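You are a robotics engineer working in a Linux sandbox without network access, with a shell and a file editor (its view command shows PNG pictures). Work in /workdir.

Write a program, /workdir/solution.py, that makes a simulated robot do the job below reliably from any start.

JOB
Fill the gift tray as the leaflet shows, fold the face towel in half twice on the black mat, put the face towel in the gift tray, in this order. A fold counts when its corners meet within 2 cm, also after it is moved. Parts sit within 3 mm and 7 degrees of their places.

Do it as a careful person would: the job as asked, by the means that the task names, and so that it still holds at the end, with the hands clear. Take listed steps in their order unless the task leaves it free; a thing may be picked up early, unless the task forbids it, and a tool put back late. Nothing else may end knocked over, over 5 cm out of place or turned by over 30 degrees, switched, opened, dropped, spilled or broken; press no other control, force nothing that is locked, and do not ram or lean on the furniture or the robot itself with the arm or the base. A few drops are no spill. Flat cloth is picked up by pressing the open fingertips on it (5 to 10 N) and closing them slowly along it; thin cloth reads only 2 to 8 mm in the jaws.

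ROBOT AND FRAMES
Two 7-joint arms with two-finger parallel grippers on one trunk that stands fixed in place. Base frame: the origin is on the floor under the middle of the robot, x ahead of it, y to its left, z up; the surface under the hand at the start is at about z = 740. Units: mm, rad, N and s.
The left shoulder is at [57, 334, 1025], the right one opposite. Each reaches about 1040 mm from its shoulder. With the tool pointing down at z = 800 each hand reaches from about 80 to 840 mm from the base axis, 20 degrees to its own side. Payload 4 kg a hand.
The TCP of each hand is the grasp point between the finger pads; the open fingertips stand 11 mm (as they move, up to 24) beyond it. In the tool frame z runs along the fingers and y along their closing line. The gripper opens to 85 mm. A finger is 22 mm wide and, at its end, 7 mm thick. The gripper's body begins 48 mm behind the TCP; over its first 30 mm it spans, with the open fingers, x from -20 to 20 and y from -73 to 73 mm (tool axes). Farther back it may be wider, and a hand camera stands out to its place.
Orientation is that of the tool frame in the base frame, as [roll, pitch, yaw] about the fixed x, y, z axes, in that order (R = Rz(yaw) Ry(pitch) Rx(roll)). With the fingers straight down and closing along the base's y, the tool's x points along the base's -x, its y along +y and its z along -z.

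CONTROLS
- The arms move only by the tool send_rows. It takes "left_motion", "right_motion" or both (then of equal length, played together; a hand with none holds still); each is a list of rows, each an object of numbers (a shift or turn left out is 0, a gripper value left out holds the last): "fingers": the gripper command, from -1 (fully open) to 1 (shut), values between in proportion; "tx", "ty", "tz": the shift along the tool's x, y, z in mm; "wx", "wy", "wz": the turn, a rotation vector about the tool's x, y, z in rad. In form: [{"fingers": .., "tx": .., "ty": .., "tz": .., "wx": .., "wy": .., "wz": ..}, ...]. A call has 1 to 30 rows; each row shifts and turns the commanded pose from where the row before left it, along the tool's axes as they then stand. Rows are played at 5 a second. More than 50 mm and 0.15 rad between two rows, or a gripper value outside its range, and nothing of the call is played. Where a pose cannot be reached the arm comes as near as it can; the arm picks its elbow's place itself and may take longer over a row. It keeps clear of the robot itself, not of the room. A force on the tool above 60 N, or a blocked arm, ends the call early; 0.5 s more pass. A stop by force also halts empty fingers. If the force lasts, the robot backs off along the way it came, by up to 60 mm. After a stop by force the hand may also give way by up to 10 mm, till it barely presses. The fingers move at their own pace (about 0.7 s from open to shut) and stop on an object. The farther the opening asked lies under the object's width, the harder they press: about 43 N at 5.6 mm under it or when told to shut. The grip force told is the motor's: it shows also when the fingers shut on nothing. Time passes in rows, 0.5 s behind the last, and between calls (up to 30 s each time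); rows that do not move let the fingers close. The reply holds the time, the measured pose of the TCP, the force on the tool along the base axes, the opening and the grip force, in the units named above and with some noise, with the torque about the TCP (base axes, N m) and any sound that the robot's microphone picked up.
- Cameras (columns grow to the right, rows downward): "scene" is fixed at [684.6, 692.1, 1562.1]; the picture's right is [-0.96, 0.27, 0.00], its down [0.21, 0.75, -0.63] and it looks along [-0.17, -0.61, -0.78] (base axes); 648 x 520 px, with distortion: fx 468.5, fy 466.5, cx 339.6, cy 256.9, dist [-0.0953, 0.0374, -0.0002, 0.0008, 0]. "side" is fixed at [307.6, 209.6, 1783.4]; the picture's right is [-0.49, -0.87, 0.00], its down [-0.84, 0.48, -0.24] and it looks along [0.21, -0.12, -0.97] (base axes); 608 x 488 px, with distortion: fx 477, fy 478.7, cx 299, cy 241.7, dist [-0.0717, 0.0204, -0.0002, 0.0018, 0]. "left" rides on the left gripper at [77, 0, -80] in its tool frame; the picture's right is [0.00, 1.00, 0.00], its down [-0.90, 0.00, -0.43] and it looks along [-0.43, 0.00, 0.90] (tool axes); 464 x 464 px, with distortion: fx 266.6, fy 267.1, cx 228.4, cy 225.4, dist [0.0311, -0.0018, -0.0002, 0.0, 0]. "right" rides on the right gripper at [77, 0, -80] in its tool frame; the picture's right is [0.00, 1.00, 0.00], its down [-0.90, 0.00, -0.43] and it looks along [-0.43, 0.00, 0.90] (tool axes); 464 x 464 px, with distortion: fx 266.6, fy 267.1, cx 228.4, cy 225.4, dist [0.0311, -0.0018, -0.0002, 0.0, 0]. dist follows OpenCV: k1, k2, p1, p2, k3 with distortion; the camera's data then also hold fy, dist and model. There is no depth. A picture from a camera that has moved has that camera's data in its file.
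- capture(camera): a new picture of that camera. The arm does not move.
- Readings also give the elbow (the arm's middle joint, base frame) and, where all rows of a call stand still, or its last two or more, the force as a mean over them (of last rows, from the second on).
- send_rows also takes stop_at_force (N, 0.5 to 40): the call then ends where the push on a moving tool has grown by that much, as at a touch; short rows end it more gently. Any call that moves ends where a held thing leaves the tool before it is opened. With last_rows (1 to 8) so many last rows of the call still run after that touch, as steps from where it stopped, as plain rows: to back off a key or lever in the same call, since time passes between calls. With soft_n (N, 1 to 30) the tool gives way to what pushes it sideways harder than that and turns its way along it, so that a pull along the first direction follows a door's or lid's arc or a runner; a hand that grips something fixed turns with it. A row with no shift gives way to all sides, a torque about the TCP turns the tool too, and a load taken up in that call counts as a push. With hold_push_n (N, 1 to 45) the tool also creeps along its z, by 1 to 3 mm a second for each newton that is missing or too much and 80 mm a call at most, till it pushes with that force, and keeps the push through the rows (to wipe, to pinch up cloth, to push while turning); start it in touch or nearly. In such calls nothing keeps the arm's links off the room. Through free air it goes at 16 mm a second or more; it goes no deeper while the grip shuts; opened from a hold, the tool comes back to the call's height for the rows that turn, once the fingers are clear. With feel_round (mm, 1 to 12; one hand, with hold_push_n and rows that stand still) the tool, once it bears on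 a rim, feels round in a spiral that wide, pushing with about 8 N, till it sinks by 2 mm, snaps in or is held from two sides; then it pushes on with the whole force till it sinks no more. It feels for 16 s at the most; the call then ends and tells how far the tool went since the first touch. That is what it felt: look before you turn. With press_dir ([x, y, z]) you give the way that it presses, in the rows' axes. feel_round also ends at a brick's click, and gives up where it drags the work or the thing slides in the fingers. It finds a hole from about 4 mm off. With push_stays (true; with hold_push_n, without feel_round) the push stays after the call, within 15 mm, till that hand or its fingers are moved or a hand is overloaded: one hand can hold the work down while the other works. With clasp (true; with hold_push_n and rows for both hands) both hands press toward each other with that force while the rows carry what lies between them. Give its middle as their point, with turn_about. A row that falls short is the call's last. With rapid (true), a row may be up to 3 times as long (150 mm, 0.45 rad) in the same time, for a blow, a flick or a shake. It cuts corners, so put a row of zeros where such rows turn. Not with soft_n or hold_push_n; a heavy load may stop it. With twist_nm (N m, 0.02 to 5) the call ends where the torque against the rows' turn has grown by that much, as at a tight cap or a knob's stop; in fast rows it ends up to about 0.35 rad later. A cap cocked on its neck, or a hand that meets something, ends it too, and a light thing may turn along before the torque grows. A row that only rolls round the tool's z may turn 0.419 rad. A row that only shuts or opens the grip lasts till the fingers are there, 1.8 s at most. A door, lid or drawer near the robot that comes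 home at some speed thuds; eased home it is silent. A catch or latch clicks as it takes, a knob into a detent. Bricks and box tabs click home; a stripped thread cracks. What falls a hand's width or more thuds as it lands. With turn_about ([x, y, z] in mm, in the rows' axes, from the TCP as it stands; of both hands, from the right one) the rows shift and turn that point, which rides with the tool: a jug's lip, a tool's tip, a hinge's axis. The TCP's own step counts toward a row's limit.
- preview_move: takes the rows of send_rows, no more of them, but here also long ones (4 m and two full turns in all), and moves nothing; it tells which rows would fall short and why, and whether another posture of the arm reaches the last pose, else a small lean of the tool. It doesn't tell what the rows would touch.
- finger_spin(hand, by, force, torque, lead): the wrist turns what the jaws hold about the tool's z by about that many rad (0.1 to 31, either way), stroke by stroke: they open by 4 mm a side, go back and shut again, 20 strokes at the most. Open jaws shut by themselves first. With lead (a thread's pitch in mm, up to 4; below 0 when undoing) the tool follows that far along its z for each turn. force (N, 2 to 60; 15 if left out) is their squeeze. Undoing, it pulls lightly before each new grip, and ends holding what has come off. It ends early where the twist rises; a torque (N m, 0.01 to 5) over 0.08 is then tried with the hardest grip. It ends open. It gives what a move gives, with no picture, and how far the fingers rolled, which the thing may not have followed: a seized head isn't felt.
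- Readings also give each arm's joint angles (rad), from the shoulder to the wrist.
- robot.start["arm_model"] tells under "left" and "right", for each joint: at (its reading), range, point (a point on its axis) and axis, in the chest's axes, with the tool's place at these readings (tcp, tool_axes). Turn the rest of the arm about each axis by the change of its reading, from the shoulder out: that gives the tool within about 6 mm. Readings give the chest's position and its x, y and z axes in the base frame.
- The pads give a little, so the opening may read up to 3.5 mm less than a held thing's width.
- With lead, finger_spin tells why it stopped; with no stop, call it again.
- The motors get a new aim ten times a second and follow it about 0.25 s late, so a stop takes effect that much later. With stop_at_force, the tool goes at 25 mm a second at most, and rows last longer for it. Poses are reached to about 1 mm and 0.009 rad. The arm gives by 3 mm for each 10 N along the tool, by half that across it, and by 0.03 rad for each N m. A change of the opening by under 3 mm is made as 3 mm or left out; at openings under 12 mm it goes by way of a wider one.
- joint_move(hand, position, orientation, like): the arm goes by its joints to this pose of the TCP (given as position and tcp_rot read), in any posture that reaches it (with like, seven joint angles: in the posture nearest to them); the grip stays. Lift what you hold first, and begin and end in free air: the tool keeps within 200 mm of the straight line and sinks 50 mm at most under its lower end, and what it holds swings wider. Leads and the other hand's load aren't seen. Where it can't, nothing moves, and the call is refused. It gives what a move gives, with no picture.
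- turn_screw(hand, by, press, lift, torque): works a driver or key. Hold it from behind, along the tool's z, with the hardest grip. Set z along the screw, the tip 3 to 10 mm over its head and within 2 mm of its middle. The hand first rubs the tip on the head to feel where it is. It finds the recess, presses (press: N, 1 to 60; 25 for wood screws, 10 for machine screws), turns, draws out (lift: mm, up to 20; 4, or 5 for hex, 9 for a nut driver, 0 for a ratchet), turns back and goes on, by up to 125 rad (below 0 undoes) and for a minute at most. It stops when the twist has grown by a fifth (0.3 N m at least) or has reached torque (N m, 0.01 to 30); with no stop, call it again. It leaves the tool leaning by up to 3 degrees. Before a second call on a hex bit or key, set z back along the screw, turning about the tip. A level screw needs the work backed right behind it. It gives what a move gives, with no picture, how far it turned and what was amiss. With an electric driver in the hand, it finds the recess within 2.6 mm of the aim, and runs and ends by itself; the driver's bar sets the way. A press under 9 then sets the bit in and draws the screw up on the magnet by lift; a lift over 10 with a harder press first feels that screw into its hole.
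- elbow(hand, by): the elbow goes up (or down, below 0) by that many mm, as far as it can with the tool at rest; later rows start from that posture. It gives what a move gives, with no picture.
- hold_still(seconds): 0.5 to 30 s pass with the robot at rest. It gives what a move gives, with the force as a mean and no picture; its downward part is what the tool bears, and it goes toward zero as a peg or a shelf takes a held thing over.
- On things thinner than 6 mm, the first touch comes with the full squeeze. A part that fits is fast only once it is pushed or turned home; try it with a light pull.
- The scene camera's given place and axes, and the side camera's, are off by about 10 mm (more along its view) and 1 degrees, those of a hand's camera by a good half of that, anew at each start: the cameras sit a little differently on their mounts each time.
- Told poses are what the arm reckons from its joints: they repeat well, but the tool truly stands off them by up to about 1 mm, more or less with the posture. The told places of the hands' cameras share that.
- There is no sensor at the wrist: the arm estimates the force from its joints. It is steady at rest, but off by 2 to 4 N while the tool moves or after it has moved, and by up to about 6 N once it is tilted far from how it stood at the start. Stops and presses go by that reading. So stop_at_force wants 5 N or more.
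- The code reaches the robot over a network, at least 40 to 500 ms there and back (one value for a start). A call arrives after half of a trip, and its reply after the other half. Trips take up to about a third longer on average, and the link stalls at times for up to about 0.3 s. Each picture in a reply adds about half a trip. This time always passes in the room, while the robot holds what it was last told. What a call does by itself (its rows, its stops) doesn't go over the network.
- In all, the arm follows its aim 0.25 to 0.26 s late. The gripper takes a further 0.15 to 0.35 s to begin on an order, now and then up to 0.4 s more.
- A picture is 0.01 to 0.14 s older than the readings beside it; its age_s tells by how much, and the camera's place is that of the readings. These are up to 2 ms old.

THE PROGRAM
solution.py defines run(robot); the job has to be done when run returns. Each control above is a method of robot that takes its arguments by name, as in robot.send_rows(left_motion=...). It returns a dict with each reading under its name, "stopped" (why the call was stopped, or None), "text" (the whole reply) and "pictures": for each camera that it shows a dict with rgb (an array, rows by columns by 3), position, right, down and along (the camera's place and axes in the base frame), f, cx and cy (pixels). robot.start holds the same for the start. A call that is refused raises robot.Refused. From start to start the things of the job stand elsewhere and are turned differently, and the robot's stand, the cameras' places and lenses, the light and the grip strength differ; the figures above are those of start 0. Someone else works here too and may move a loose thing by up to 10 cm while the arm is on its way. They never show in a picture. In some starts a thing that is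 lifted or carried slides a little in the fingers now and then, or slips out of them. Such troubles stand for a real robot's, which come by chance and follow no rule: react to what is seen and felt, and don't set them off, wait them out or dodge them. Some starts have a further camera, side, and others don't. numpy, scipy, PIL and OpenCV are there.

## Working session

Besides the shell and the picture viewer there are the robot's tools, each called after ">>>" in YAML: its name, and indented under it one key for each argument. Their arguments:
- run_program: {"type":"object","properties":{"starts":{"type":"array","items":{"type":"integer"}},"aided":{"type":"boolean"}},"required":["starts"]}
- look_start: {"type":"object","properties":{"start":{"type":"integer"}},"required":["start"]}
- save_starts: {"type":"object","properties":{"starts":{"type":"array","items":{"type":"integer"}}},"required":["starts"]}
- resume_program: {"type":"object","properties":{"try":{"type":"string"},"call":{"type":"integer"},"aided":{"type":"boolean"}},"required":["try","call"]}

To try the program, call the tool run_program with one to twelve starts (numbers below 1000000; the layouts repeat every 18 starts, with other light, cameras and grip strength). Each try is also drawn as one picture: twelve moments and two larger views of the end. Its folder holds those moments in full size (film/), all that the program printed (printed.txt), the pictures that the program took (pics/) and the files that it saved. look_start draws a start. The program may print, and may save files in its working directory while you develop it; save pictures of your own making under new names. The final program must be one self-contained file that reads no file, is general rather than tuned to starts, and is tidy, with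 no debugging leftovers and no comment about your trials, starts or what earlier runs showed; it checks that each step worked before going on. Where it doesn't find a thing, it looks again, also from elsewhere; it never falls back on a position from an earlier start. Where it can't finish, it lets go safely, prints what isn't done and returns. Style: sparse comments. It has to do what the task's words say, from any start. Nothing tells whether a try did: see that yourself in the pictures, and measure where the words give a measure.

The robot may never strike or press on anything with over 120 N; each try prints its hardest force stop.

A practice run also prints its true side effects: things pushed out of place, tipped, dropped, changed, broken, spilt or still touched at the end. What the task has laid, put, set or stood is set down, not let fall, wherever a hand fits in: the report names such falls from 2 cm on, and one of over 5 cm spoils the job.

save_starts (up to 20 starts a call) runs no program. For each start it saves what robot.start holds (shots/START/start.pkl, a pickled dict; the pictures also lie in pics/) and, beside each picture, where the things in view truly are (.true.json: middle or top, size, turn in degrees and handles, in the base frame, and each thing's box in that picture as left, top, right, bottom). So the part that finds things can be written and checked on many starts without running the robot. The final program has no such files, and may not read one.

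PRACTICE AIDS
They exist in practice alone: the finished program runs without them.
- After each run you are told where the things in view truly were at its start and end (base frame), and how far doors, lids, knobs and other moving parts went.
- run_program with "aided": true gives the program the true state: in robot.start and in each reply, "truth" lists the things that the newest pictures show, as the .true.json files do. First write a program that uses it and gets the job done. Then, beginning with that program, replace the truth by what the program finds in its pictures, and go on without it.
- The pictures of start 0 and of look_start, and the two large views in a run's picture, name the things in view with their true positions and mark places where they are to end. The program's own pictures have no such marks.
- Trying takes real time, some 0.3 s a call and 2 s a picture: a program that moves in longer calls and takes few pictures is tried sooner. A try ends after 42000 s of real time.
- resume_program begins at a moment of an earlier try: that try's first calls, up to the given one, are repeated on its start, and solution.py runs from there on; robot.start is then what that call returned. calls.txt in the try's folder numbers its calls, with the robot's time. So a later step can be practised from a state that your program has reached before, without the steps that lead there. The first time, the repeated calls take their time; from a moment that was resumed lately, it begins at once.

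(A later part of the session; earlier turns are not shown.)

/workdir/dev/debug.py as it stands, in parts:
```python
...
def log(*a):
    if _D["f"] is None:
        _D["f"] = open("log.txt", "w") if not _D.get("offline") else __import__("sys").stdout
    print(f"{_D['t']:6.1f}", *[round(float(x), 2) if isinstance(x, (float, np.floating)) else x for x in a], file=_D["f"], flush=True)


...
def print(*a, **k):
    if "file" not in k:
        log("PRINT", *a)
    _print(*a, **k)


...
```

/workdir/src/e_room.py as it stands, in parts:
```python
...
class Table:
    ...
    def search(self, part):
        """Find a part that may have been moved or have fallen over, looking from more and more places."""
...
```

>>> run_program:
  starts: [21,24,26,29,30,34,19,23,25,27,33,35]
  aided: true

```text
start 21: the program ran to its end; ended at 1808 s after 711 calls; force stops 0; side effects: none; picture: runs/030_start21/film.png
truly, at the start (base frame, mm): gift tray middle [522.0, -100.0, 757.0], turned 176.0 degrees; face cream jar middle [550.0, 367.0, 762.0], turned 24.0 degrees; serum bottle middle [709.0, 164.0, 784.0], turned -111.0 degrees; wrapped soap middle [411.0, 393.0, 765.0], turned -135.0 degrees; lip balm middle [492.0, 439.0, 773.0], turned 109.0 degrees; roll-on perfume middle [660.0, 388.0, 780.0], turned -154.0 degrees; face towel middle [542.0, 227.0, 764.0], its own corners [[480.0, 209.0, 745.0], [559.0, 126.0, 747.0], [629.0, 344.0, 746.0], [463.0, 192.0, 790.0]], 30% lying open; black mat top [525.0, 130.0, 742.0], turned 90.0 degrees; gift tray top [524.0, -67.0, 747.0], turned -4.0 degrees; saddle hook middle [456.0, 535.0, 771.0], turned -90.0 degrees; rack post middle [605.0, 555.0, 818.0], turned 90.0 degrees; saddle hook middle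 [456.0, 580.0, 771.0], turned -90.0 degrees; hook holder middle [477.0, 580.0, 760.0], turned -90.0 degrees; yellow nail polish middle [456.0, -405.0, 774.0], turned -90.0 degrees; saddle hook middle [456.0, 625.0, 771.0], turned -90.0 degrees
truly, at the end (base frame, mm): gift tray middle [533.0, -82.0, 757.0], turned 174.0 degrees; face cream jar middle [588.0, -206.0, 774.0], turned 30.0 degrees; serum bottle middle [446.0, -192.0, 797.0], turned -103.0 degrees; wrapped soap middle [512.0, -199.0, 778.0], turned 173.0 degrees; lip balm middle [543.0, -202.0, 786.0], turned 117.0 degrees; roll-on perfume middle [481.0, -196.0, 793.0], turned -147.0 degrees; face towel middle [537.0, -40.0, 760.0], its own corners [[603.0, 33.0, 773.0], [607.0, 39.0, 762.0], [599.0, 38.0, 756.0], [608.0, 31.0, 752.0]], 26% lying open; black mat top [525.0, 130.0, 742.0], turned 90.0 degrees; gift tray top [537.0, -49.0, 747.0], turned -6.0 degrees; blue nail polish middle [522.0, -405.0, 774.0], turned -90.0 degrees; yellow nail polish middle [456.0, -405.0, 774.0], turned -90.0 degrees; beige foundation bottle middle [588.0, -405.0, 776.0], turned -90.0 degrees; lipstick cap middle [390.0, -405.0, 760.0], turned 90.0 degrees; cream foundation bottle middle [654.0, -405.0, 776.0], turned -90.0 degrees; teal nail polish middle [522.0, -470.0, 774.0], turned -90.0 degrees; lipstick cap middle [456.0, -470.0, 760.0], turned 90.0 degrees
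face towel: the right hand fell short of its aim
face towel: its corners do not meet
face towel: its corners do not come apart
face towel: the towel's corner is not where it was
Done.

start 24: the program ran to its end; ended at 2029 s after 871 calls; force stops 0; side effects: none; picture: runs/030_start24/film.png
truly, at the start (base frame, mm): gift tray middle [542.0, -226.0, 756.0], turned 79.0 degrees; face cream jar middle [562.0, 367.0, 762.0], turned -72.0 degrees; serum bottle middle [465.0, 363.0, 784.0], turned 45.0 degrees; wrapped soap middle [412.0, 354.0, 765.0], turned -11.0 degrees; lip balm middle [620.0, 310.0, 773.0], turned -19.0 degrees; roll-on perfume middle [675.0, 378.0, 780.0], turned -180.0 degrees; face towel middle [520.0, 81.0, 761.0], its own corners [[448.0, 63.0, 745.0], [521.0, -24.0, 748.0], [649.0, 167.0, 746.0], [408.0, 129.0, 762.0]], 35% lying open; black mat top [525.0, 80.0, 742.0], turned 90.0 degrees; gift tray top [574.0, -232.0, 746.0], turned -101.0 degrees; saddle hook middle [456.0, 485.0, 771.0], turned -90.0 degrees; blue nail polish middle [522.0, -455.0, 774.0], turned -90.0 degrees; beige foundation bottle middle [588.0, -455.0, 776.0], turned -90.0 degrees; yellow nail polish middle [456.0, -455.0, 774.0], turned -90.0 degrees; rack post middle [605.0, 505.0, 818.0], turned 90.0 degrees; cream foundation bottle middle [654.0, -455.0, 776.0], turned -90.0 degrees; lipstick cap middle [390.0, -455.0, 760.0], turned 90.0 degrees
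truly, at the end (base frame, mm): gift tray middle [547.0, -228.0, 756.0], turned 80.0 degrees; face cream jar middle [419.0, -272.0, 774.0], turned -157.0 degrees; serum bottle middle [445.0, -133.0, 798.0], turned -25.0 degrees; wrapped soap middle [432.0, -198.0, 778.0], turned -101.0 degrees; lip balm middle [426.0, -229.0, 786.0], turned -89.0 degrees; roll-on perfume middle [438.0, -168.0, 794.0], turned 104.0 degrees; face towel middle [582.0, -231.0, 760.0], its own corners [[656.0, -305.0, 760.0], [653.0, -305.0, 772.0], [652.0, -298.0, 748.0], [662.0, -300.0, 752.0]], 26% lying open; black mat top [525.0, 80.0, 742.0], turned 90.0 degrees; gift tray top [579.0, -234.0, 746.0], turned -100.0 degrees; saddle hook middle [456.0, 485.0, 771.0], turned -90.0 degrees; yellow nail polish middle [456.0, -455.0, 774.0], turned -90.0 degrees; blue nail polish middle [522.0, -455.0, 774.0], turned -90.0 degrees; saddle hook middle [456.0, 575.0, 771.0], turned -90.0 degrees; beige foundation bottle middle [588.0, -455.0, 776.0], turned -90.0 degrees; rack post middle [605.0, 505.0, 818.0], turned 90.0 degrees; lipstick cap middle [390.0, -455.0, 760.0], turned 90.0 degrees
face cream jar: the fingers did not close on it
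roll-on perfume: it slipped out of the fingers
face towel: its corners do not meet
face towel: it is not to be seen
face towel: it is not to be seen
face towel: it is not to be seen
face towel: its corners do not meet
face towel: it is not to be seen
face towel: its corners do not meet
Done.

start 26: the program ran to its end; ended at 1959 s after 850 calls; force stops 0; side effects: none; picture: runs/030_start26/film.png
truly, at the start (base frame, mm): gift tray middle [439.0, -333.0, 756.0], turned -107.0 degrees; face cream jar middle [380.0, 269.0, 762.0], turned 27.0 degrees; serum bottle middle [616.0, 119.0, 784.0], turned 11.0 degrees; wrapped soap middle [568.0, 266.0, 765.0], turned 100.0 degrees; lip balm middle [448.0, 246.0, 773.0], turned 132.0 degrees; roll-on perfume middle [303.0, 209.0, 780.0], turned 67.0 degrees; face towel middle [440.0, 45.0, 761.0], its own corners [[374.0, 8.0, 745.0], [475.0, -53.0, 748.0], [513.0, 171.0, 746.0], [347.0, 8.0, 768.0]], 31% lying open; black mat top [425.0, -20.0, 742.0], turned 90.0 degrees; gift tray top [408.0, -323.0, 746.0], turned 73.0 degrees; gift tray leaflet middle [754.0, -3.0, 873.0], turned -92.0 degrees; rack post middle [505.0, 405.0, 818.0], turned 90.0 degrees; beige foundation bottle middle [488.0, -555.0, 776.0], turned -90.0 degrees; cream foundation bottle middle [554.0, -555.0, 776.0], turned -90.0 degrees; blue nail polish middle [422.0, -555.0, 774.0], turned -90.0 degrees; saddle hook middle [356.0, 385.0, 771.0], turned -90.0 degrees; yellow nail polish middle [356.0, -555.0, 774.0], turned -90.0 degrees
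truly, at the end (base frame, mm): gift tray middle [432.0, -333.0, 756.0], turned -106.0 degrees; face cream jar middle [564.0, -301.0, 775.0], turned 130.0 degrees; serum bottle middle [524.0, -438.0, 796.0], turned 115.0 degrees; wrapped soap middle [543.0, -374.0, 778.0], turned -106.0 degrees; lip balm middle [552.0, -344.0, 787.0], turned -118.0 degrees; roll-on perfume middle [534.0, -404.0, 793.0], turned 141.0 degrees; face towel middle [403.0, -319.0, 759.0], its own corners [[329.0, -250.0, 760.0], [328.0, -253.0, 773.0], [340.0, -244.0, 755.0], [329.0, -249.0, 753.0]], 27% lying open; black mat top [425.0, -20.0, 742.0], turned 90.0 degrees; gift tray top [401.0, -324.0, 746.0], turned 74.0 degrees; cream foundation bottle middle [554.0, -555.0, 776.0], turned -90.0 degrees; beige foundation bottle middle [488.0, -555.0, 776.0], turned -90.0 degrees; brown foundation bottle middle [554.0, -620.0, 776.0], turned -90.0 degrees; blue nail polish middle [422.0, -555.0, 774.0], turned -90.0 degrees; green nail polish middle [488.0, -620.0, 774.0], turned -90.0 degrees; rack post middle [505.0, 405.0, 818.0], turned 90.0 degrees; gift tray leaflet middle [754.0, -3.0, 873.0], turned -92.0 degrees
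face towel: the towel's corner is not where it was
face towel: its corners do not meet
Done.

start 29: the program ran to its end; ended at 1731 s after 728 calls; force stops 0; side effects: none; picture: runs/030_start29/film.png
truly, at the start (base frame, mm): gift tray middle [585.0, -238.0, 757.0], turned -12.0 degrees; face cream jar middle [740.0, 304.0, 762.0], turned 93.0 degrees; serum bottle middle [622.0, 272.0, 784.0], turned -59.0 degrees; wrapped soap middle [477.0, 293.0, 765.0], turned -137.0 degrees; lip balm middle [390.0, 252.0, 773.0], turned -176.0 degrees; roll-on perfume middle [674.0, 287.0, 780.0], turned 87.0 degrees; face towel middle [578.0, 121.0, 761.0], its own corners [[500.0, 136.0, 745.0], [549.0, 25.0, 748.0], [707.0, 187.0, 746.0], [473.0, 151.0, 771.0]], 30% lying open; black mat top [575.0, 30.0, 742.0], turned 90.0 degrees; gift tray top [578.0, -269.0, 746.0], turned 168.0 degrees; saddle hook middle [506.0, 435.0, 771.0], turned -90.0 degrees; saddle hook middle [506.0, 480.0, 771.0], turned -90.0 degrees; rack post middle [655.0, 455.0, 818.0], turned 90.0 degrees; hook holder middle [527.0, 480.0, 760.0], turned -90.0 degrees; saddle hook middle [506.0, 525.0, 771.0], turned -90.0 degrees; rack post middle [655.0, 525.0, 818.0], turned 90.0 degrees
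truly, at the end (base frame, mm): gift tray middle [584.0, -241.0, 757.0], turned -13.0 degrees; face cream jar middle [544.0, -111.0, 776.0], turned -69.0 degrees; serum bottle middle [683.0, -143.0, 798.0], turned 137.0 degrees; wrapped soap middle [618.0, -128.0, 779.0], turned 167.0 degrees; lip balm middle [588.0, -120.0, 787.0], turned 21.0 degrees; roll-on perfume middle [649.0, -134.0, 794.0], turned -74.0 degrees; face towel middle [662.0, 148.0, 748.0], its own corners [[718.0, 364.0, 744.0], [545.0, 215.0, 745.0], [697.0, -76.0, 745.0], [522.0, 104.0, 747.0]], 61% lying open; black mat top [575.0, 30.0, 742.0], turned 90.0 degrees; gift tray top [577.0, -273.0, 747.0], turned 167.0 degrees; gift tray leaflet middle [904.0, -91.0, 873.0], turned -86.0 degrees; saddle hook middle [506.0, 435.0, 771.0], turned -90.0 degrees; beige foundation bottle middle [638.0, -505.0, 776.0], turned -90.0 degrees; blue nail polish middle [572.0, -505.0, 774.0], turned -90.0 degrees; saddle hook middle [506.0, 480.0, 771.0], turned -90.0 degrees; yellow nail polish middle [506.0, -505.0, 774.0], turned -90.0 degrees; cream foundation bottle middle [704.0, -505.0, 776.0], turned -90.0 degrees
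face towel: it is not to be seen
face towel: its corners do not come apart
face towel: it slipped out of the fingers
face towel: the towel's corner is not where it was
face towel: the towel's corner is not where it was
Done.

start 30: the program ran to its end; ended at 1621 s after 713 calls; force stops 0; side effects: none; picture: runs/030_start30/film.png
truly, at the start (base frame, mm): gift tray middle [400.0, -268.0, 757.0], turned -171.0 degrees; face cream jar middle [485.0, 308.0, 762.0], turned -137.0 degrees; serum bottle middle [298.0, 220.0, 784.0], turned 176.0 degrees; wrapped soap middle [428.0, 223.0, 765.0], turned 134.0 degrees; lip balm middle [673.0, 164.0, 773.0], turned 19.0 degrees; roll-on perfume middle [355.0, 245.0, 780.0], turned -149.0 degrees; face towel middle [414.0, 48.0, 762.0], its own corners [[325.0, 41.0, 745.0], [392.0, -51.0, 747.0], [558.0, 99.0, 751.0], [332.0, 55.0, 781.0]], 32% lying open; black mat top [425.0, -20.0, 742.0], turned 90.0 degrees; gift tray top [395.0, -236.0, 747.0], turned 9.0 degrees; rack post middle [505.0, 405.0, 818.0], turned 90.0 degrees; saddle hook middle [356.0, 385.0, 771.0], turned -90.0 degrees; beige foundation bottle middle [488.0, -555.0, 776.0], turned -90.0 degrees; cream foundation bottle middle [554.0, -555.0, 776.0], turned -90.0 degrees; rack post middle [505.0, 475.0, 818.0], turned 90.0 degrees; gift tray leaflet middle [776.0, -88.0, 873.0], turned -100.0 degrees; saddle hook middle [356.0, 430.0, 771.0], turned -90.0 degrees
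truly, at the end (base frame, mm): gift tray middle [398.0, -259.0, 757.0], turned -170.0 degrees; face cream jar middle [485.0, -364.0, 775.0], turned 67.0 degrees; serum bottle middle [346.0, -389.0, 796.0], turned 5.0 degrees; wrapped soap middle [411.0, -377.0, 778.0], turned 10.0 degrees; lip balm middle [441.0, -372.0, 786.0], turned -137.0 degrees; roll-on perfume middle [380.0, -383.0, 792.0], turned 42.0 degrees; face towel middle [357.0, 77.0, 762.0], its own corners [[320.0, 103.0, 745.0], [391.0, 187.0, 745.0], [312.0, -1.0, 747.0], [335.0, 70.0, 745.0]], 27% lying open; black mat top [425.0, -20.0, 742.0], turned 90.0 degrees; gift tray top [392.0, -227.0, 747.0], turned 10.0 degrees; blue nail polish middle [422.0, -555.0, 774.0], turned -90.0 degrees; beige foundation bottle middle [488.0, -555.0, 776.0], turned -90.0 degrees; yellow nail polish middle [356.0, -555.0, 774.0], turned -90.0 degrees; cream foundation bottle middle [554.0, -555.0, 776.0], turned -90.0 degrees; lipstick cap middle [290.0, -555.0, 760.0], turned 90.0 degrees; teal nail polish middle [422.0, -620.0, 774.0], turned -90.0 degrees; lipstick cap middle [356.0, -620.0, 760.0], turned 90.0 degrees
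face towel: its corners do not meet
face towel: it slipped out of the fingers
face towel: the towel's corner is not where it was
face towel: the towel's corner is not where it was
face towel: it slipped out of the fingers
face towel: it is not to be seen
Done.

start 34: the program ran to its end; ended at 1806 s after 709 calls; force stops 0; side effects: none; picture: runs/030_start34/film.png
truly, at the start (base frame, mm): gift tray middle [570.0, -228.0, 757.0], turned -61.0 degrees; face cream jar middle [594.0, 321.0, 762.0], turned -95.0 degrees; serum bottle middle [511.0, 304.0, 784.0], turned -103.0 degrees; wrapped soap middle [458.0, 260.0, 765.0], turned -87.0 degrees; lip balm middle [831.0, 121.0, 773.0], turned 26.0 degrees; roll-on perfume middle [758.0, 290.0, 780.0], turned -74.0 degrees; face towel middle [516.0, 129.0, 762.0], its own corners [[455.0, 99.0, 745.0], [545.0, 30.0, 748.0], [590.0, 261.0, 744.0], [420.0, 95.0, 784.0]], 31% lying open; black mat top [575.0, 30.0, 742.0], turned 90.0 degrees; gift tray top [542.0, -244.0, 746.0], turned 119.0 degrees; saddle hook middle [506.0, 435.0, 771.0], turned -90.0 degrees; saddle hook middle [506.0, 480.0, 771.0], turned -90.0 degrees; rack post middle [655.0, 455.0, 818.0], turned 90.0 degrees; hook holder middle [528.0, 480.0, 760.0], turned -90.0 degrees; saddle hook middle [506.0, 525.0, 771.0], turned -90.0 degrees; rack post middle [655.0, 525.0, 818.0], turned 90.0 degrees
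truly, at the end (base frame, mm): gift tray middle [570.0, -228.0, 757.0], turned -60.0 degrees; face cream jar middle [639.0, -112.0, 777.0], turned 55.0 degrees; serum bottle middle [709.0, -235.0, 798.0], turned 46.0 degrees; wrapped soap middle [676.0, -177.0, 779.0], turned 120.0 degrees; lip balm middle [661.0, -150.0, 788.0], turned 176.0 degrees; roll-on perfume middle [692.0, -205.0, 794.0], turned 76.0 degrees; face towel middle [663.0, 152.0, 748.0], its own corners [[702.0, 364.0, 743.0], [555.0, 238.0, 745.0], [700.0, -75.0, 752.0], [516.0, 99.0, 745.0]], 61% lying open; black mat top [575.0, 30.0, 742.0], turned 90.0 degrees; gift tray top [542.0, -244.0, 746.0], turned 120.0 degrees; rack post middle [655.0, 455.0, 818.0], turned 90.0 degrees; rack post middle [655.0, 525.0, 818.0], turned 90.0 degrees; saddle hook middle [506.0, 435.0, 771.0], turned -90.0 degrees; gift tray leaflet middle [960.0, -87.0, 873.0], turned -90.0 degrees; saddle hook middle [506.0, 480.0, 771.0], turned -90.0 degrees; hook holder middle [528.0, 480.0, 760.0], turned -90.0 degrees; saddle hook middle [506.0, 525.0, 771.0], turned -90.0 degrees
face towel: the towel's corner is not where it was
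face towel: the towel's corner is not where it was
face towel: the towel's corner is not where it was
face towel: it is not to be seen
face towel: it is not to be seen
face towel: the towel's corner is not where it was
face towel: it slipped out of the fingers
face towel: it is not to be seen
face towel: it is not to be seen
face towel: the towel's corner is not where it was
face towel: the towel's corner is not where it was
face towel: it is not to be seen
face towel: the towel's corner is not where it was
face towel: it is not to be seen
face towel: it is not to be seen
face towel: it is not to be seen
face towel: the towel's corner is not where it was
face towel: it slipped out of the fingers
face towel: it is not to be seen
face towel: the towel's corner is not where it was
face towel: the towel's corner is not where it was
face towel: it is not to be seen
face towel: it is not to be seen
face towel: the towel's corner is not where it was
face towel: it is not to be seen
face towel: the towel's corner is not where it was
face towel: it is not to be seen
face towel: it is not to be seen
face towel: it is not to be seen
face towel: it is not to be seen
face towel: the towel's corner is not where it was
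face towel: it is not to be seen
Done.

start 19: the program ran to its end; ended at 2289 s after 1014 calls; force stops 0; side effects: none; picture: runs/030_start19/film.png
truly, at the start (base frame, mm): gift tray middle [627.0, -392.0, 755.0], turned -93.0 degrees; face cream jar middle [612.0, 232.0, 762.0], turned -157.0 degrees; serum bottle middle [798.0, 262.0, 784.0], turned -156.0 degrees; wrapped soap middle [728.0, 224.0, 765.0], turned 98.0 degrees; lip balm middle [519.0, 206.0, 773.0], turned -70.0 degrees; roll-on perfume middle [757.0, 167.0, 780.0], turned -138.0 degrees; face towel middle [545.0, 12.0, 760.0], its own corners [[479.0, -6.0, 745.0], [544.0, -93.0, 747.0], [674.0, 88.0, 747.0], [426.0, 71.0, 747.0]], 36% lying open; black mat top [575.0, -20.0, 742.0], turned 90.0 degrees; gift tray top [594.0, -390.0, 745.0], turned 87.0 degrees; hook rack sign middle [495.0, 675.0, 766.0], turned -90.0 degrees; notched bar middle [430.0, 675.0, 749.0], turned -90.0 degrees; saddle hook middle [506.0, 475.0, 771.0], turned -90.0 degrees; saddle hook middle [506.0, 430.0, 771.0], turned -90.0 degrees; hook rack base middle [615.0, 675.0, 751.0], turned -90.0 degrees; hook holder middle [527.0, 430.0, 760.0], turned -90.0 degrees; rack post middle [655.0, 475.0, 818.0], turned 90.0 degrees
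truly, at the end (base frame, mm): gift tray middle [614.0, -390.0, 755.0], turned -92.0 degrees; face cream jar middle [734.0, -329.0, 774.0], turned 27.0 degrees; serum bottle middle [729.0, -469.0, 796.0], turned 22.0 degrees; wrapped soap middle [732.0, -403.0, 777.0], turned -92.0 degrees; lip balm middle [733.0, -373.0, 785.0], turned 61.0 degrees; roll-on perfume middle [731.0, -435.0, 792.0], turned -14.0 degrees; face towel middle [573.0, -389.0, 757.0], its own corners [[500.0, -321.0, 753.0], [501.0, -320.0, 748.0], [508.0, -327.0, 778.0], [489.0, -326.0, 757.0]], 27% lying open; black mat top [575.0, -20.0, 742.0], turned 90.0 degrees; gift tray top [581.0, -389.0, 745.0], turned 88.0 degrees; cream foundation bottle middle [704.0, -555.0, 776.0], turned -90.0 degrees; brown foundation bottle middle [704.0, -620.0, 776.0], turned -90.0 degrees; beige foundation bottle middle [638.0, -555.0, 776.0], turned -90.0 degrees; green nail polish middle [638.0, -620.0, 774.0], turned -90.0 degrees; lipstick cap middle [704.0, -685.0, 760.0], turned 90.0 degrees; blue nail polish middle [572.0, -555.0, 774.0], turned -90.0 degrees; orange lipstick middle [638.0, -685.0, 772.0], turned -90.0 degrees
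face cream jar: it slipped out of the fingers
serum bottle: it slipped out of the fingers
serum bottle: it slipped out of the fingers
face towel: it slipped out of the fingers
face towel: it is not to be seen
face towel: the towel's corner is not where it was
face towel: it slipped out of the fingers
face towel: the fingers did not get hold of the towel
Done.

start 23: the program ran to its end; ended at 1932 s after 869 calls; force stops 0; side effects: none; picture: runs/030_start23/film.png
truly, at the start (base frame, mm): gift tray middle [580.0, -205.0, 756.0], turned 109.0 degrees; face cream jar middle [484.0, 408.0, 762.0], turned 98.0 degrees; serum bottle middle [702.0, 334.0, 784.0], turned -96.0 degrees; wrapped soap middle [603.0, 354.0, 765.0], turned -63.0 degrees; lip balm middle [546.0, 332.0, 773.0], turned 15.0 degrees; roll-on perfume middle [678.0, 385.0, 780.0], turned 13.0 degrees; face towel middle [546.0, 150.0, 760.0], its own corners [[470.0, 143.0, 745.0], [538.0, 49.0, 746.0], [664.0, 240.0, 745.0], [439.0, 163.0, 769.0]], 31% lying open; black mat top [575.0, 80.0, 742.0], turned 90.0 degrees; gift tray top [610.0, -194.0, 746.0], turned -71.0 degrees; saddle hook middle [506.0, 485.0, 771.0], turned -90.0 degrees; rack post middle [655.0, 505.0, 818.0], turned 90.0 degrees; saddle hook middle [506.0, 530.0, 771.0], turned -90.0 degrees; hook holder middle [528.0, 530.0, 760.0], turned -90.0 degrees; saddle hook middle [506.0, 575.0, 771.0], turned -90.0 degrees; rack post middle [655.0, 575.0, 818.0], turned 90.0 degrees
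truly, at the end (base frame, mm): gift tray middle [585.0, -204.0, 756.0], turned 110.0 degrees; face cream jar middle [496.0, -307.0, 774.0], turned 58.0 degrees; serum bottle middle [448.0, -174.0, 798.0], turned -135.0 degrees; wrapped soap middle [470.0, -236.0, 778.0], turned -70.0 degrees; lip balm middle [481.0, -265.0, 786.0], turned -24.0 degrees; roll-on perfume middle [460.0, -206.0, 793.0], turned -28.0 degrees; face towel middle [611.0, -199.0, 761.0], its own corners [[717.0, -206.0, 758.0], [711.0, -212.0, 767.0], [704.0, -222.0, 749.0], [707.0, -210.0, 751.0]], 27% lying open; black mat top [575.0, 80.0, 742.0], turned 90.0 degrees; gift tray top [615.0, -193.0, 746.0], turned -70.0 degrees; yellow nail polish middle [506.0, -455.0, 774.0], turned -90.0 degrees; blue nail polish middle [572.0, -455.0, 774.0], turned -90.0 degrees; saddle hook middle [506.0, 485.0, 771.0], turned -90.0 degrees; saddle hook middle [506.0, 530.0, 771.0], turned -90.0 degrees; lipstick cap middle [440.0, -455.0, 760.0], turned 90.0 degrees; beige foundation bottle middle [638.0, -455.0, 776.0], turned -90.0 degrees; saddle hook middle [506.0, 575.0, 771.0], turned -90.0 degrees
face towel: it is not to be seen
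face towel: it is not to be seen
face towel: it slipped out of the fingers
face towel: the fingers did not get hold of the towel
Done.

start 25: the program ran to its end; ended at 2002 s after 791 calls; force stops 0; side effects: none; picture: runs/030_start25/film.png
truly, at the start (base frame, mm): gift tray middle [547.0, -275.0, 757.0], turned 43.0 degrees; face cream jar middle [342.0, 90.0, 763.0], turned 162.0 degrees; serum bottle middle [602.0, 237.0, 784.0], turned -104.0 degrees; wrapped soap middle [454.0, 261.0, 765.0], turned 54.0 degrees; lip balm middle [346.0, 259.0, 773.0], turned 58.0 degrees; roll-on perfume middle [540.0, 213.0, 780.0], turned 48.0 degrees; face towel middle [586.0, 8.0, 762.0], its own corners [[522.0, -30.0, 745.0], [625.0, -82.0, 748.0], [653.0, 141.0, 747.0], [523.0, -19.0, 795.0]], 30% lying open; black mat top [525.0, -20.0, 742.0], turned 90.0 degrees; gift tray top [569.0, -299.0, 746.0], turned -137.0 degrees; saddle hook middle [456.0, 385.0, 771.0], turned -90.0 degrees; rack post middle [605.0, 405.0, 818.0], turned 90.0 degrees; saddle hook middle [456.0, 430.0, 771.0], turned -90.0 degrees; yellow nail polish middle [456.0, -555.0, 774.0], turned -90.0 degrees; blue nail polish middle [522.0, -555.0, 774.0], turned -90.0 degrees; lipstick cap middle [390.0, -555.0, 760.0], turned 90.0 degrees; beige foundation bottle middle [588.0, -555.0, 776.0], turned -90.0 degrees
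truly, at the end (base frame, mm): gift tray middle [551.0, -282.0, 757.0], turned 43.0 degrees; face cream jar middle [422.0, -240.0, 776.0], turned 39.0 degrees; serum bottle middle [526.0, -145.0, 798.0], turned 147.0 degrees; wrapped soap middle [478.0, -189.0, 779.0], turned 43.0 degrees; lip balm middle [455.0, -210.0, 787.0], turned -80.0 degrees; roll-on perfume middle [500.0, -168.0, 794.0], turned -60.0 degrees; face towel middle [579.0, -305.0, 759.0], its own corners [[572.0, -401.0, 769.0], [589.0, -411.0, 759.0], [590.0, -404.0, 755.0], [583.0, -402.0, 750.0]], 27% lying open; black mat top [525.0, -20.0, 742.0], turned 90.0 degrees; gift tray top [573.0, -306.0, 747.0], turned -137.0 degrees; saddle hook middle [456.0, 430.0, 771.0], turned -90.0 degrees; saddle hook middle [456.0, 475.0, 771.0], turned -90.0 degrees; saddle hook middle [456.0, 385.0, 771.0], turned -90.0 degrees; rack post middle [605.0, 475.0, 818.0], turned 90.0 degrees; hook holder middle [477.0, 430.0, 760.0], turned -90.0 degrees; rack post middle [605.0, 405.0, 818.0], turned 90.0 degrees; blue nail polish middle [522.0, -555.0, 774.0], turned -90.0 degrees
face towel: it does not come to lie flat
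face towel: it is not to be seen
Done.

start 27: the program ran to its end; ended at 1586 s after 711 calls; force stops 0; side effects: none; picture: runs/030_start27/film.png
truly, at the start (base frame, mm): gift tray middle [443.0, -302.0, 755.0], turned 87.0 degrees; face cream jar middle [435.0, 269.0, 762.0], turned 122.0 degrees; serum bottle middle [241.0, 321.0, 784.0], turned -170.0 degrees; wrapped soap middle [234.0, 43.0, 765.0], turned -174.0 degrees; lip balm middle [339.0, 305.0, 773.0], turned -172.0 degrees; roll-on perfume middle [586.0, 323.0, 780.0], turned -89.0 degrees; face towel middle [431.0, 105.0, 762.0], its own corners [[367.0, 90.0, 745.0], [440.0, 3.0, 748.0], [531.0, 211.0, 746.0], [350.0, 79.0, 782.0]], 30% lying open; black mat top [425.0, 30.0, 742.0], turned 90.0 degrees; gift tray top [476.0, -303.0, 745.0], turned -93.0 degrees; gift tray leaflet middle [762.0, -69.0, 873.0], turned -86.0 degrees; beige foundation bottle middle [488.0, -505.0, 776.0], turned -90.0 degrees; cream foundation bottle middle [554.0, -505.0, 776.0], turned -90.0 degrees; saddle hook middle [356.0, 435.0, 771.0], turned -90.0 degrees; rack post middle [505.0, 455.0, 818.0], turned 90.0 degrees; blue nail polish middle [422.0, -505.0, 774.0], turned -90.0 degrees; yellow nail polish middle [356.0, -505.0, 774.0], turned -90.0 degrees
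truly, at the end (base frame, mm): gift tray middle [443.0, -302.0, 755.0], turned 87.0 degrees; face cream jar middle [323.0, -363.0, 774.0], turned 44.0 degrees; serum bottle middle [241.0, 321.0, 784.0], turned -170.0 degrees; wrapped soap middle [326.0, -288.0, 777.0], turned 88.0 degrees; lip balm middle [324.0, -319.0, 785.0], turned 60.0 degrees; roll-on perfume middle [327.0, -256.0, 792.0], turned -172.0 degrees; face towel middle [431.0, 105.0, 762.0], its own corners [[367.0, 90.0, 745.0], [440.0, 3.0, 748.0], [531.0, 211.0, 746.0], [350.0, 79.0, 782.0]], 30% lying open; black mat top [425.0, 30.0, 742.0], turned 90.0 degrees; gift tray top [476.0, -303.0, 745.0], turned -93.0 degrees; saddle hook middle [356.0, 435.0, 771.0], turned -90.0 degrees; saddle hook middle [356.0, 480.0, 771.0], turned -90.0 degrees; hook rack sign middle [345.0, 725.0, 766.0], turned -90.0 degrees; hook holder middle [377.0, 480.0, 760.0], turned -90.0 degrees; saddle hook middle [356.0, 525.0, 771.0], turned -90.0 degrees; notched bar middle [280.0, 725.0, 749.0], turned -90.0 degrees; hook rack base middle [465.0, 725.0, 751.0], turned -90.0 degrees
lip balm: it slipped out of the fingers
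lip balm: it slipped out of the fingers
wrapped soap: it slipped out of the fingers
roll-on perfume: it slipped out of the fingers
roll-on perfume: neither hand can get at it
roll-on perfume: neither hand can get at it
roll-on perfume: neither hand can get at it
roll-on perfume: neither hand can get at it
roll-on perfume: it is not to be seen
roll-on perfume: neither hand can get at it
roll-on perfume: neither hand can get at it
roll-on perfume: neither hand can get at it
roll-on perfume: neither hand can get at it
roll-on perfume: neither hand can get at it
roll-on perfume: it slipped out of the fingers
serum bottle: the right hand fell short of its aim
serum bottle: the right hand fell short of its aim
serum bottle: the right hand fell short of its aim
serum bottle: the right hand fell short of its aim
serum bottle: the right hand fell short of its aim
serum bottle: the right hand fell short of its aim
serum bottle: the right hand fell short of its aim
serum bottle: the right hand fell short of its aim
serum bottle: the right hand fell short of its aim
serum bottle: the right hand fell short of its aim
serum bottle: the right hand fell short of its aim
serum bottle: the right hand fell short of its aim
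serum bottle: the right hand fell short of its aim
serum bottle: the right hand fell short of its aim
serum bottle: the right hand fell short of its aim
serum bottle: the right hand fell short of its aim
Stopped: the serum bottle does not come to sit in its pocket. Not done: fill the gift tray; fold the face towel twice and put it in the gift tray; see that the gifts still sit in their pockets.

start 33: the program ran to its end; ended at 1679 s after 731 calls; force stops 0; side effects: none; picture: runs/030_start33/film.png
truly, at the start (base frame, mm): gift tray middle [464.0, -341.0, 756.0], turned 143.0 degrees; face cream jar middle [728.0, 226.0, 762.0], turned 47.0 degrees; serum bottle middle [515.0, 223.0, 784.0], turned -65.0 degrees; wrapped soap middle [350.0, 236.0, 765.0], turned 15.0 degrees; lip balm middle [449.0, 215.0, 773.0], turned -22.0 degrees; roll-on perfume middle [665.0, 137.0, 780.0], turned -144.0 degrees; face towel middle [409.0, 46.0, 760.0], its own corners [[344.0, -9.0, 745.0], [453.0, -49.0, 748.0], [486.0, 183.0, 746.0], [285.0, 39.0, 758.0]], 35% lying open; black mat top [475.0, -20.0, 742.0], turned 90.0 degrees; gift tray top [484.0, -315.0, 746.0], turned -37.0 degrees; blue nail polish middle [472.0, -555.0, 774.0], turned -90.0 degrees; beige foundation bottle middle [538.0, -555.0, 776.0], turned -90.0 degrees; yellow nail polish middle [406.0, -555.0, 774.0], turned -90.0 degrees; cream foundation bottle middle [604.0, -555.0, 776.0], turned -90.0 degrees; lipstick cap middle [340.0, -555.0, 760.0], turned 90.0 degrees; teal nail polish middle [472.0, -620.0, 774.0], turned -90.0 degrees; green nail polish middle [538.0, -620.0, 774.0], turned -90.0 degrees
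truly, at the end (base frame, mm): gift tray middle [470.0, -334.0, 756.0], turned 144.0 degrees; face cream jar middle [454.0, -469.0, 774.0], turned 18.0 degrees; serum bottle middle [339.0, -385.0, 796.0], turned -71.0 degrees; wrapped soap middle [393.0, -424.0, 777.0], turned -37.0 degrees; lip balm middle [417.0, -443.0, 786.0], turned -29.0 degrees; roll-on perfume middle [367.0, -406.0, 792.0], turned -152.0 degrees; face towel middle [412.0, 58.0, 762.0], its own corners [[487.0, 5.0, 777.0], [492.0, 72.0, 755.0], [521.0, 61.0, 745.0], [459.0, -15.0, 747.0]], 24% lying open; black mat top [475.0, -20.0, 742.0], turned 90.0 degrees; gift tray top [489.0, -308.0, 747.0], turned -36.0 degrees; yellow nail polish middle [406.0, -555.0, 774.0], turned -90.0 degrees; lipstick cap middle [340.0, -555.0, 760.0], turned 90.0 degrees; blue nail polish middle [472.0, -555.0, 774.0], turned -90.0 degrees; lipstick cap middle [340.0, -620.0, 760.0], turned 90.0 degrees; lipstick cap middle [406.0, -620.0, 760.0], turned 90.0 degrees; teal nail polish middle [472.0, -620.0, 774.0], turned -90.0 degrees; beige foundation bottle middle [538.0, -555.0, 776.0], turned -90.0 degrees
face towel: it is not to be seen
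face towel: it slipped out of the fingers
face towel: it is not to be seen
face towel: it is not to be seen
face towel: it is not to be seen
Done.

start 35: the program ran to its end; ended at 1756 s after 756 calls; force stops 0; side effects: none; picture: runs/030_start35/film.png
truly, at the start (base frame, mm): gift tray middle [540.0, -208.0, 756.0], turned 25.0 degrees; face cream jar middle [602.0, 366.0, 762.0], turned -135.0 degrees; serum bottle middle [483.0, 310.0, 784.0], turned -101.0 degrees; wrapped soap middle [344.0, 351.0, 765.0], turned -128.0 degrees; lip balm middle [432.0, 372.0, 773.0], turned -58.0 degrees; roll-on perfume middle [429.0, 331.0, 780.0], turned -93.0 degrees; face towel middle [476.0, 131.0, 760.0], its own corners [[386.0, 110.0, 745.0], [469.0, 24.0, 746.0], [600.0, 224.0, 746.0], [364.0, 168.0, 760.0]], 35% lying open; black mat top [525.0, 80.0, 742.0], turned 90.0 degrees; gift tray top [554.0, -237.0, 746.0], turned -155.0 degrees; rack post middle [605.0, 505.0, 818.0], turned 90.0 degrees; saddle hook middle [456.0, 485.0, 771.0], turned -90.0 degrees; saddle hook middle [456.0, 530.0, 771.0], turned -90.0 degrees; hook holder middle [477.0, 530.0, 760.0], turned -90.0 degrees; rack post middle [605.0, 575.0, 818.0], turned 90.0 degrees; saddle hook middle [456.0, 575.0, 771.0], turned -90.0 degrees; blue nail polish middle [522.0, -455.0, 774.0], turned -90.0 degrees
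truly, at the end (base frame, mm): gift tray middle [541.0, -215.0, 756.0], turned 24.0 degrees; face cream jar middle [431.0, -134.0, 776.0], turned 99.0 degrees; serum bottle middle [561.0, -77.0, 798.0], turned 127.0 degrees; wrapped soap middle [500.0, -103.0, 779.0], turned -156.0 degrees; lip balm middle [472.0, -116.0, 788.0], turned 175.0 degrees; roll-on perfume middle [529.0, -91.0, 794.0], turned 146.0 degrees; face towel middle [463.0, 164.0, 756.0], its own corners [[503.0, 100.0, 746.0], [541.0, 100.0, 745.0], [462.0, 117.0, 745.0], [465.0, 50.0, 745.0]], 32% lying open; black mat top [525.0, 80.0, 742.0], turned 90.0 degrees; gift tray top [554.0, -244.0, 746.0], turned -156.0 degrees; blue nail polish middle [522.0, -455.0, 774.0], turned -90.0 degrees; yellow nail polish middle [456.0, -455.0, 774.0], turned -90.0 degrees; beige foundation bottle middle [588.0, -455.0, 776.0], turned -90.0 degrees; saddle hook middle [456.0, 485.0, 771.0], turned -90.0 degrees; lipstick cap middle [390.0, -455.0, 760.0], turned 90.0 degrees; cream foundation bottle middle [654.0, -455.0, 776.0], turned -90.0 degrees; gift tray leaflet middle [864.0, -62.0, 873.0], turned -74.0 degrees
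face towel: it is not to be seen
face towel: it slipped out of the fingers
face towel: it is not to be seen
face towel: it is not to be seen
Done.
```

```bash
cd /workdir && cat > dev/cyc.py <<'EOF'
import re,glob,sys,json,numpy as np
run=sys.argv[1]; M=[];T=[];S=[]
tri=lambda l:np.array([list(map(int,m.split())) for m in re.findall(r'\((-?\d+ -?\d+ -?\d+)\)',l)])
f2=lambda a:' '.join('%3d,%3d'%tuple(p[:2]) for p in a)
def dims(l):
    m=re.search(r'\] ([\d.nan]+) \[(.*?)\]',l); return '%.0f/%s'%(float(m[1]),'/'.join('%.0f'%float(x) for x in m[2].split()))
for f in sorted(glob.glob(f'/workdir/runs/{run}_*/log.txt')):
    s=f.split('start')[-1].split('/')[0]; row='';laid=False
    for l in open(f):
        if ' STRIP ' in l:
            if row: print(row)
            a=tri(l); S.append(a); row=f"{s} {l.split()[0]:>6} {dims(l)} {f2(a)}"; laid=False
        elif '   laid' in l: laid=True
        elif 'pinch right' in l: w=re.search(r' w (\S+)',l)[1]
        elif 'hanging' in l: row+=f" | w{w}>{l.split()[2]}"
        elif ' PACKET ' in l:
            a=tri(l); (T if laid else M).append(a); row+=f" | {dims(l)} {f2(a)} ={l.split()[-1]}"
        elif 'out of bay' in l: row+=f" bay{float(l.split()[4]):.0f}"
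        elif 'corners do not meet' in l or 'hangs over' in l: row+=' REJ'
        elif 'DONE' in l: row+=' v'+l.split()[-1]
        elif 'POCKETS' in l: row+=' P'+l.split()[-1]
    if row: print(row)
for n,a in (('strip',S),('mat',M),('tray',T)):
    a=np.array(a); print(n,len(a),'median',np.median(a,0)[:,:2].tolist(),'sd',a.std(0)[:,:2].round(1).tolist())
EOF
python dev/cyc.py 030
```

```text
19  939.7 362/126/127   6, -4  -3,-10 | 185/130/131   0, -5  -1,-12  -4,  1 =13
19 1357.2 362/126/125   5, -1   5, -8 | 182/131/131   0, -1   5, -8   0,  4 =13 | w9.6>8.4 | 181/132/130   3, -6  10,-15   3,  2 =18 bay-12 v0 P5
19 1804.2 366/127/131   7,-11  -6,-16 | 182/129/132   8,-11   7, -9  15, -4 =15 | w12.0>11.2 | 177/135/136   7,-18   9,-20  11,-18 =22 bay-18 v0
19 2195.5 362/127/125   2, -6   2, -5 | 185/131/130  -2, -6   1,-12  -4,  4 =16 | w10.0>8.8 | 183/133/129   1, -1   7,-11   6,  8 =19 bay-11 v0
21  572.6 361/124/127   2, -8  -5,-13 | 183/128/128   2, -8  -3,-11  -1, -2 =11 | w4.4>3.7 | 187/174/137 109,-16   5,120  27,-14 =172 REJ
21  907.5 358/125/125   0, -2  -3, -4 | 181/128/127  -2, -1  -6, -8  -7, 10 =18 | w12.9>10.8 | 179/129/128  -2,  7   1,  0  -2, 14 =14 bay-13 v0 P5
21 1696.4 362/123/126   7, -7  -2,-16 | 182/128/131   5, -8  -5, -7  -4, -1 =11 | w14.7>10.3 | 175/136/126   9, -7   1, -8   5, -2 =11 bay-16 v0
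23  495.6 359/126/128   4, -2  -4, -4 | 181/130/128   0, -1  -2, -5  -5, 11 =16 | w13.9>8.9 | 180/132/128   2, -9   1, -8   3,  3 =12 bay-18 v0 P5
23  882.0 362/126/126   6, -5  -1,-10 | 182/130/131   4, -5  -2, -7  -5,  5 =13 | w11.6>8.2 | 188/131/125   3,-24   0,-24  -4, -8 =24 bay-16 v0
23 1303.0 357/125/126   1, -8  -3, -9 | 181/128/126  -4, -5   3,-12   2,  0 =12 | w12.5>8.2 | 181/127/131   1,-14  10,-16  11, -2 =19 bay-15 v0
23 1837.7 359/125/126   4, -7   3, -8 | 183/131/132   5, -5   4,-12  -3,  0 =14 | w10.6>7.6 | 188/134/127  10, -8   9,-18   6,-10 =21 bay-13 v0
24  632.2 361/123/126   5, -4  -5, -5 | 181/128/129   1, -2   4, -7   2,  9 =16 | w9.2>8.8 | 180/134/154  16,-12  26,-14  28, -1 =29 REJ
24 1135.6 359/128/124  -8, -3   4, -3 | 182/137/128  -8, -3  -9, -9 -17,  9 =20 REJ
24 1555.9 365/122/125   1,-10   1,-14 | 184/128/129   0, -9   4,-16   1, -2 =16 | w11.2>8.8 | 181/128/140   5,-11  18,-16  15,  1 =24 REJ
24 1912.2 365/124/127   2,-10  -1,-12 | 183/128/130   1,-10  -5,-12  -5, -7 =13 | w10.0>8.8 | 182/132/128   0,-10  -6, -5  -7, -2 =10 bay-16 v0 P5
25  980.2 362/125/123   6,-12   2,-19 | 181/129/131   5,-12  -1,-14  -2,-10 =14 | w12.1>10.4 | 175/132/136   9, -9   2, -9  -2, -6 =13 bay-18 v0 P5
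25 1427.0 357/124/126   9, -2  -3,-10 | 182/130/131   2, -3   3,-11  -1,  0 =12 | w9.2>7.9 | 188/126/133   0, -6   0,-20  -5,-12 =20 bay-12 v0
25 1906.8 360/125/122   3, -7   1, -7 | 183/130/129  -1, -5  -5, -9  -8,  7 =16 | w10.4>9.2
26  658.5 362/125/126   5, -5   2, -9 | 183/132/130   5, -4   8,-10   2,  5 =16 | w13.6>10.4 | 182/131/132   3,-12  10,-15   8, -2 =18 bay-15 v0 P5
26 1292.7 362/127/125  -2, -5   4, -3 | 184/131/128  -4, -4   2, -9  -4,  7 =17 | w14.5>9.6 | 181/136/129   3,-12  11,-12   6,  7 =19 bay-19 v0
26 1708.9 365/125/127   2,-13   1,-12 | 183/131/132   3,-10   0,-11   0, -7 =11 | w12.5>10.7 | 181/134/138   7,-10   8,-10  11,-10 =15 REJ
29  564.4 362/126/126   5, -9  -3,-10 | 183/129/130   1, -8  -6,-13  -6, -2 =14 | w13.2>10.8 | 180/132/132   7, -9   1, -6   4,  1 =11 bay-19 v0 P5
29 1001.0 363/126/124   6,-12   0,-14 | 182/129/131   5, -9  -1,-11  -2, -3 =11 | w12.3>11.1 | 174/126/134   8,-13   4,-16   2,-12 =16 bay-19 v0
29 1440.8 363/127/125   6,-12  -1,-17 | 182/128/131   4,-10  -5, -9  -4, -3 =11
30  541.0 365/126/126  12,-11  -4,-14 | 183/127/129  11,-11   0, -9   3, -4 =16 | w6.8>2.9 | 209/137/120 -13,-25 -115, 40 -64,-59 =122 REJ
30  964.1 358/126/124  10, -1  -2, -9 | 181/128/128   7, -2   1, -8   0,  3 =11 | w14.8>9.7 | 179/130/131   9, -5   4, -6   4,  9 =15 bay-12 v0 P5
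30 1518.8 361/123/126   0, -9  -6,-12 | 182/125/127  -1, -7   0, -8   1,  4 =12
33  514.2 359/125/128   4, -3  -1, -7 | 180/130/129   0, -3   2, -7   0,  8 =16 | w11.9>8.6 | 182/130/129  -1,-25   4,-24  13,-12 =25 bay-17 v0 P5
33  988.2 362/129/133  18, -5  -8,-20 | 184/131/131  18, -7   3, -9   8, -8 =19 | w11.9>10.1 | 181/134/136  16,-12   2,-16  13,-19 =23 bay-11 v0
33 1355.1 358/124/125   4, -5   1, -9 | 182/131/131   4, -5   4, -9   0,  4 =14 | w13.0>8.6 | 186/132/126   3,-20   8,-21   4, -4 =23 bay-18 v0
35  514.2 360/125/126   3, -6  -6, -5 | 182/128/128   0, -6  -3,-10  -3,  4 =14 | w12.9>9.2 | 180/132/132   6,-10   5, -9   7, -1 =12 bay-18 v0 P5
35  979.6 359/126/123  -1, -5  -1, -5 | 182/133/128  -2, -3  -9, -6 -12, 11 =17 | w13.3>11.9 | 177/133/130  -2, -3  -8, -3 -15, 15 =22 bay-15 v0
35 1551.3 361/123/128   6, -7  -6,-18 | 182/129/130   3, -7  -2, -7   1, -5 =8 | w13.6>11.2 | 175/129/134   4,-10  -1, -7   0, -5 =11 bay-14 v0
strip 33 median [[4.0, -6.0], [-1.0, -10.0]] sd [[4.4, 3.4], [3.3, 4.7]]
mat 33 median [[1.0, -5.0], [0.0, -9.0], [-2.0, 1.0]] sd [[4.7, 3.1], [4.3, 2.4], [5.4, 5.7]]
tray 28 median [[3.5, -10.0], [4.0, -11.5], [4.5, -2.0]] sd [[20.2, 6.9], [23.3, 26.8], [15.7, 13.5]]
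```

```bash
cd /workdir && cat dev/x_c2.py; cat dev/state.py; cat dev/x_state.py | cut -c1-200; for r in 026 027 028; do echo == $r; grep -E "VARIANT|PACKET|pinch right|hanging|EXP" runs/${r}_start13/log.txt | cut -c1-170; done
```

```text
def layers():
    """corners relative to the bottom layer's, bottom to top"""
    t = _D["truth"]["face towel"]; c = np.array(t["own_corners"])
    if "order" not in _D:
        pair = {0: (0, 1, 2, 3), 1: (1, 0, 3, 2), 2: (2, 3, 0, 1), 3: (3, 2, 1, 0)}
        _D["order"] = list(pair[int(c[:, 2].argmin())])
    c = c[_D["order"]]
    d = norm(c[:, None, :2] - c[None, :, :2])
    return f"{c[0].astype(int)} " + " ".join(str((p - c[0]).astype(int)) for p in c[1:]) + f" max {d.max():.0f}"


def seen(cloth, tag, watcher=None):
    if watcher:
        cloth.hands.look(watcher)
    else:
        towel_truth(cloth.hands)
    log(tag, {s: round(cloth.hands.width(s), 1) for s in cloth.trail}, layers())


def tilted(q, by):
    return q + np.r_[0, 0, 0, 0, by]


def carry_test(cloth, side, packet, kind, tilt, opening, inner, aside, watcher):
    hands = cloth.hands
    line, back, left = folded_axes(packet)
    corner = line - PINCH_LINE * back - packet.reach(line, -left) * left
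    if kind == "end":
        way, r = left, packet.width(line, left) - inner
        place = corner + aside * back + (inner - opening / 2) * way
    else:
        way = heading(angle_of(left) - aside)
        r, place = 205 - inner, corner + (inner - opening / 2) * way
    cloth.pinch(side, Pinch(place, across(way), opening, 5, tilt * way))
    seen(cloth, "pinched", watcher)
    start = hands.pose(side)

    def over(x, z):
        return shifted(raised(start, z), x * way)

    cloth.move({side: [over(0.7 * r * (1 - np.cos(a)), r * np.sin(a)) for a in (0.4, 0.8, 1.2)] + [over(r + 18, r + 60)]}, 20)
    seen(cloth, "hanging", watcher)
    cloth.move({side: [over(r + 18, r + 15), over(r - 35, r - 12), over(0.4 * r, 0.6 * r)]}, 14)
    seen(cloth, "landing", watcher)
    cloth.move({side: [over(15, 40), over(0, 18)]}, 14)
    cloth.move({side: over(0, -12)}, 4, stop_at_force=5)
    log("down", hands.pose(side)[2] - start[2], hands.read(side, "ft_force"))
    seen(cloth, "laid", watcher)
    here, shares, cloth.trail = hands.pose(side), np.arange(1, 15) / 14, {}
    more = inner + 12 - hands.width(side)
    closing = turn_of(here)[:, 1] * np.sign(turn_of(here)[:2, 1] @ way)
    hands.play({side: [here - np.r_[closing * more / 2 * share, 0, 0, 0] * [1, 1, 0, 1, 1, 1] for share in shares]}, {side: hands.width(side) + more * shares}, hold_push_n=5)
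    seen(cloth, "opened", watcher)
    hands.move({side: shifted(raised(hands.pose(side), 30), -10 * way)}, step=8)
    hands.move({side: raised(hands.pose(side), 80)})
    seen(cloth, "released", watcher)


def run(robot):
    hands, table = restored(robot)
    cloth = Cloth(table)
    packet = cloth.outline("left", 758)
    log("before", layers())
    for side, *args in TESTS:
        c = packet.centre
        other = OTHER[side]
        hands.travel({other: hand_at(np.r_[c + (-185, -20), 850], -0.2, 0.95)}, 900, {other: OPEN}, 80)
        log("TEST", args)
        carry_test(cloth, side, packet, *args, other)
        hands.travel({"right": pose(c + (-100, -330), 950, -0.3)}, 950, slack=80)
        packet = cloth.overview(c + (40, 0), 1010, 758, "left")
        log("after", packet.axes()[1], layers())


TESTS = [("right", "end", 0.28, 60.0, 52.0, 36.0), ("right", "diag", 0.28, 62.0, 56.0, 0.7)]
# state.py RUN [time]: writes dev/x_state.py, the table as that run knew it
import sys,json,re
d='/workdir/runs/'+sys.argv[1]; T=float(sys.argv[2]) if len(sys.argv)>2 else 1e9
mount={}
for l in open(d+'/shots.jsonl'):
    s=json.loads(l)
    if s['side']!='scene': mount[s['side']]=s['mount']
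vec=lambda l:[float(x) for x in re.search(r'\[([^]]*)\]',l).group(1).split()]
L=[l for l in open(d+'/log.txt') if l.strip() and re.match(r' *\d+\.\d ',l) and float(l.split()[0])<=T]
mat=vec([l for l in L if ' calibrated ' in l][-1]); tray=vec([l for l in L if ' tray [' in l][-1])
open('/workdir/dev/x_state.py','w').write(f'''

def restored(robot):
    hands = Hands(robot)
    _take_truth(robot.start)
    for side, mount in {mount}.items():
        hands.mount[side][:] = mount
    table = Table(hands)
    table.mat, table.tray, table.filled = np.array({mat}), np.array({tray}), list(PARTS)
    table.places = {{part: table.pocket(part) for part in PARTS}}
    return hands, table
''')


def restored(robot):
    hands = Hands(robot)
    _take_truth(robot.start)
    for side, mount in {'left': [0.5332470619202355, 4.092493039984014, -1.9611884743958388, -0.006782329752750225, -0.003024511554419473, -0.0021179282582161783], 'right': [-2.4951336971314957, 1.197
        hands.mount[side][:] = mount
    table = Table(hands)
    table.mat, table.tray, table.filled = np.array([575.47, 129.87, 742.0, 0.0, 0.0, -0.0]), np.array([566.43, -149.73, 771.51, 5.42, -0.0, 0.01]), list(PARTS)
    table.places = {part: table.pocket(part) for part in PARTS}
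    return hands, table
== 026
 581.7    pinch right [521.1  64.4 772.5] [-0.02  0.3 ] 774.3 w 9.9 20.3
 586.7 hanging {'right': 8.4} [479 170 958] [12 -3  9] [ 0 12 26] [ 0 29 22] max 34
 630.7    pinch right [525.6  37.  801.3] [0.03 0.3 ] 778.8 w 6.8 13.2
 634.8 hanging {'right': 4.8} [500 153 863] [ 37  -1 -20] [  -9   47 -114] [   3   63 -118] max 72
== 027
 584.9 hanging {'left': 12.8} [493 100 799] [ 16 -20   3] [ 18 -36   4] [  4 -41  24] max 41
 623.4 hanging {'left': 14.7} [490 143 819] [ 12 -14  -2] [  6 -20  -9] [ -7 -36   9] max 37
 664.4 hanging {'left': 15.2} [479 144 832] [ 17 -10  -4] [ 18 -17 -18] [  0 -29   5] max 29
 704.2 hanging {'left': 9.9} [477 217 835] [27 -7 -3] [ 13 -10 -22] [ -2 -25  -7] max 34
== 028
 580.7    pinch right [503.4  64.4 769.6] [-0.01  0.28] 774.4 w 13.2 18.5
 584.5 hanging {'right': 9.9} [473 210 943] [5 4 6] [ 3 -8  3] [-1  7 29] max 16
 620.1    pinch right [478.5  43.8 769.7] [0.15 0.23] 774.8 w 9.7 20.1
 624.2 hanging {'right': 8.8} [563 195 952] [ 15 -12   7] [ 18 -14   9] [ 12 -14  33] max 23
```

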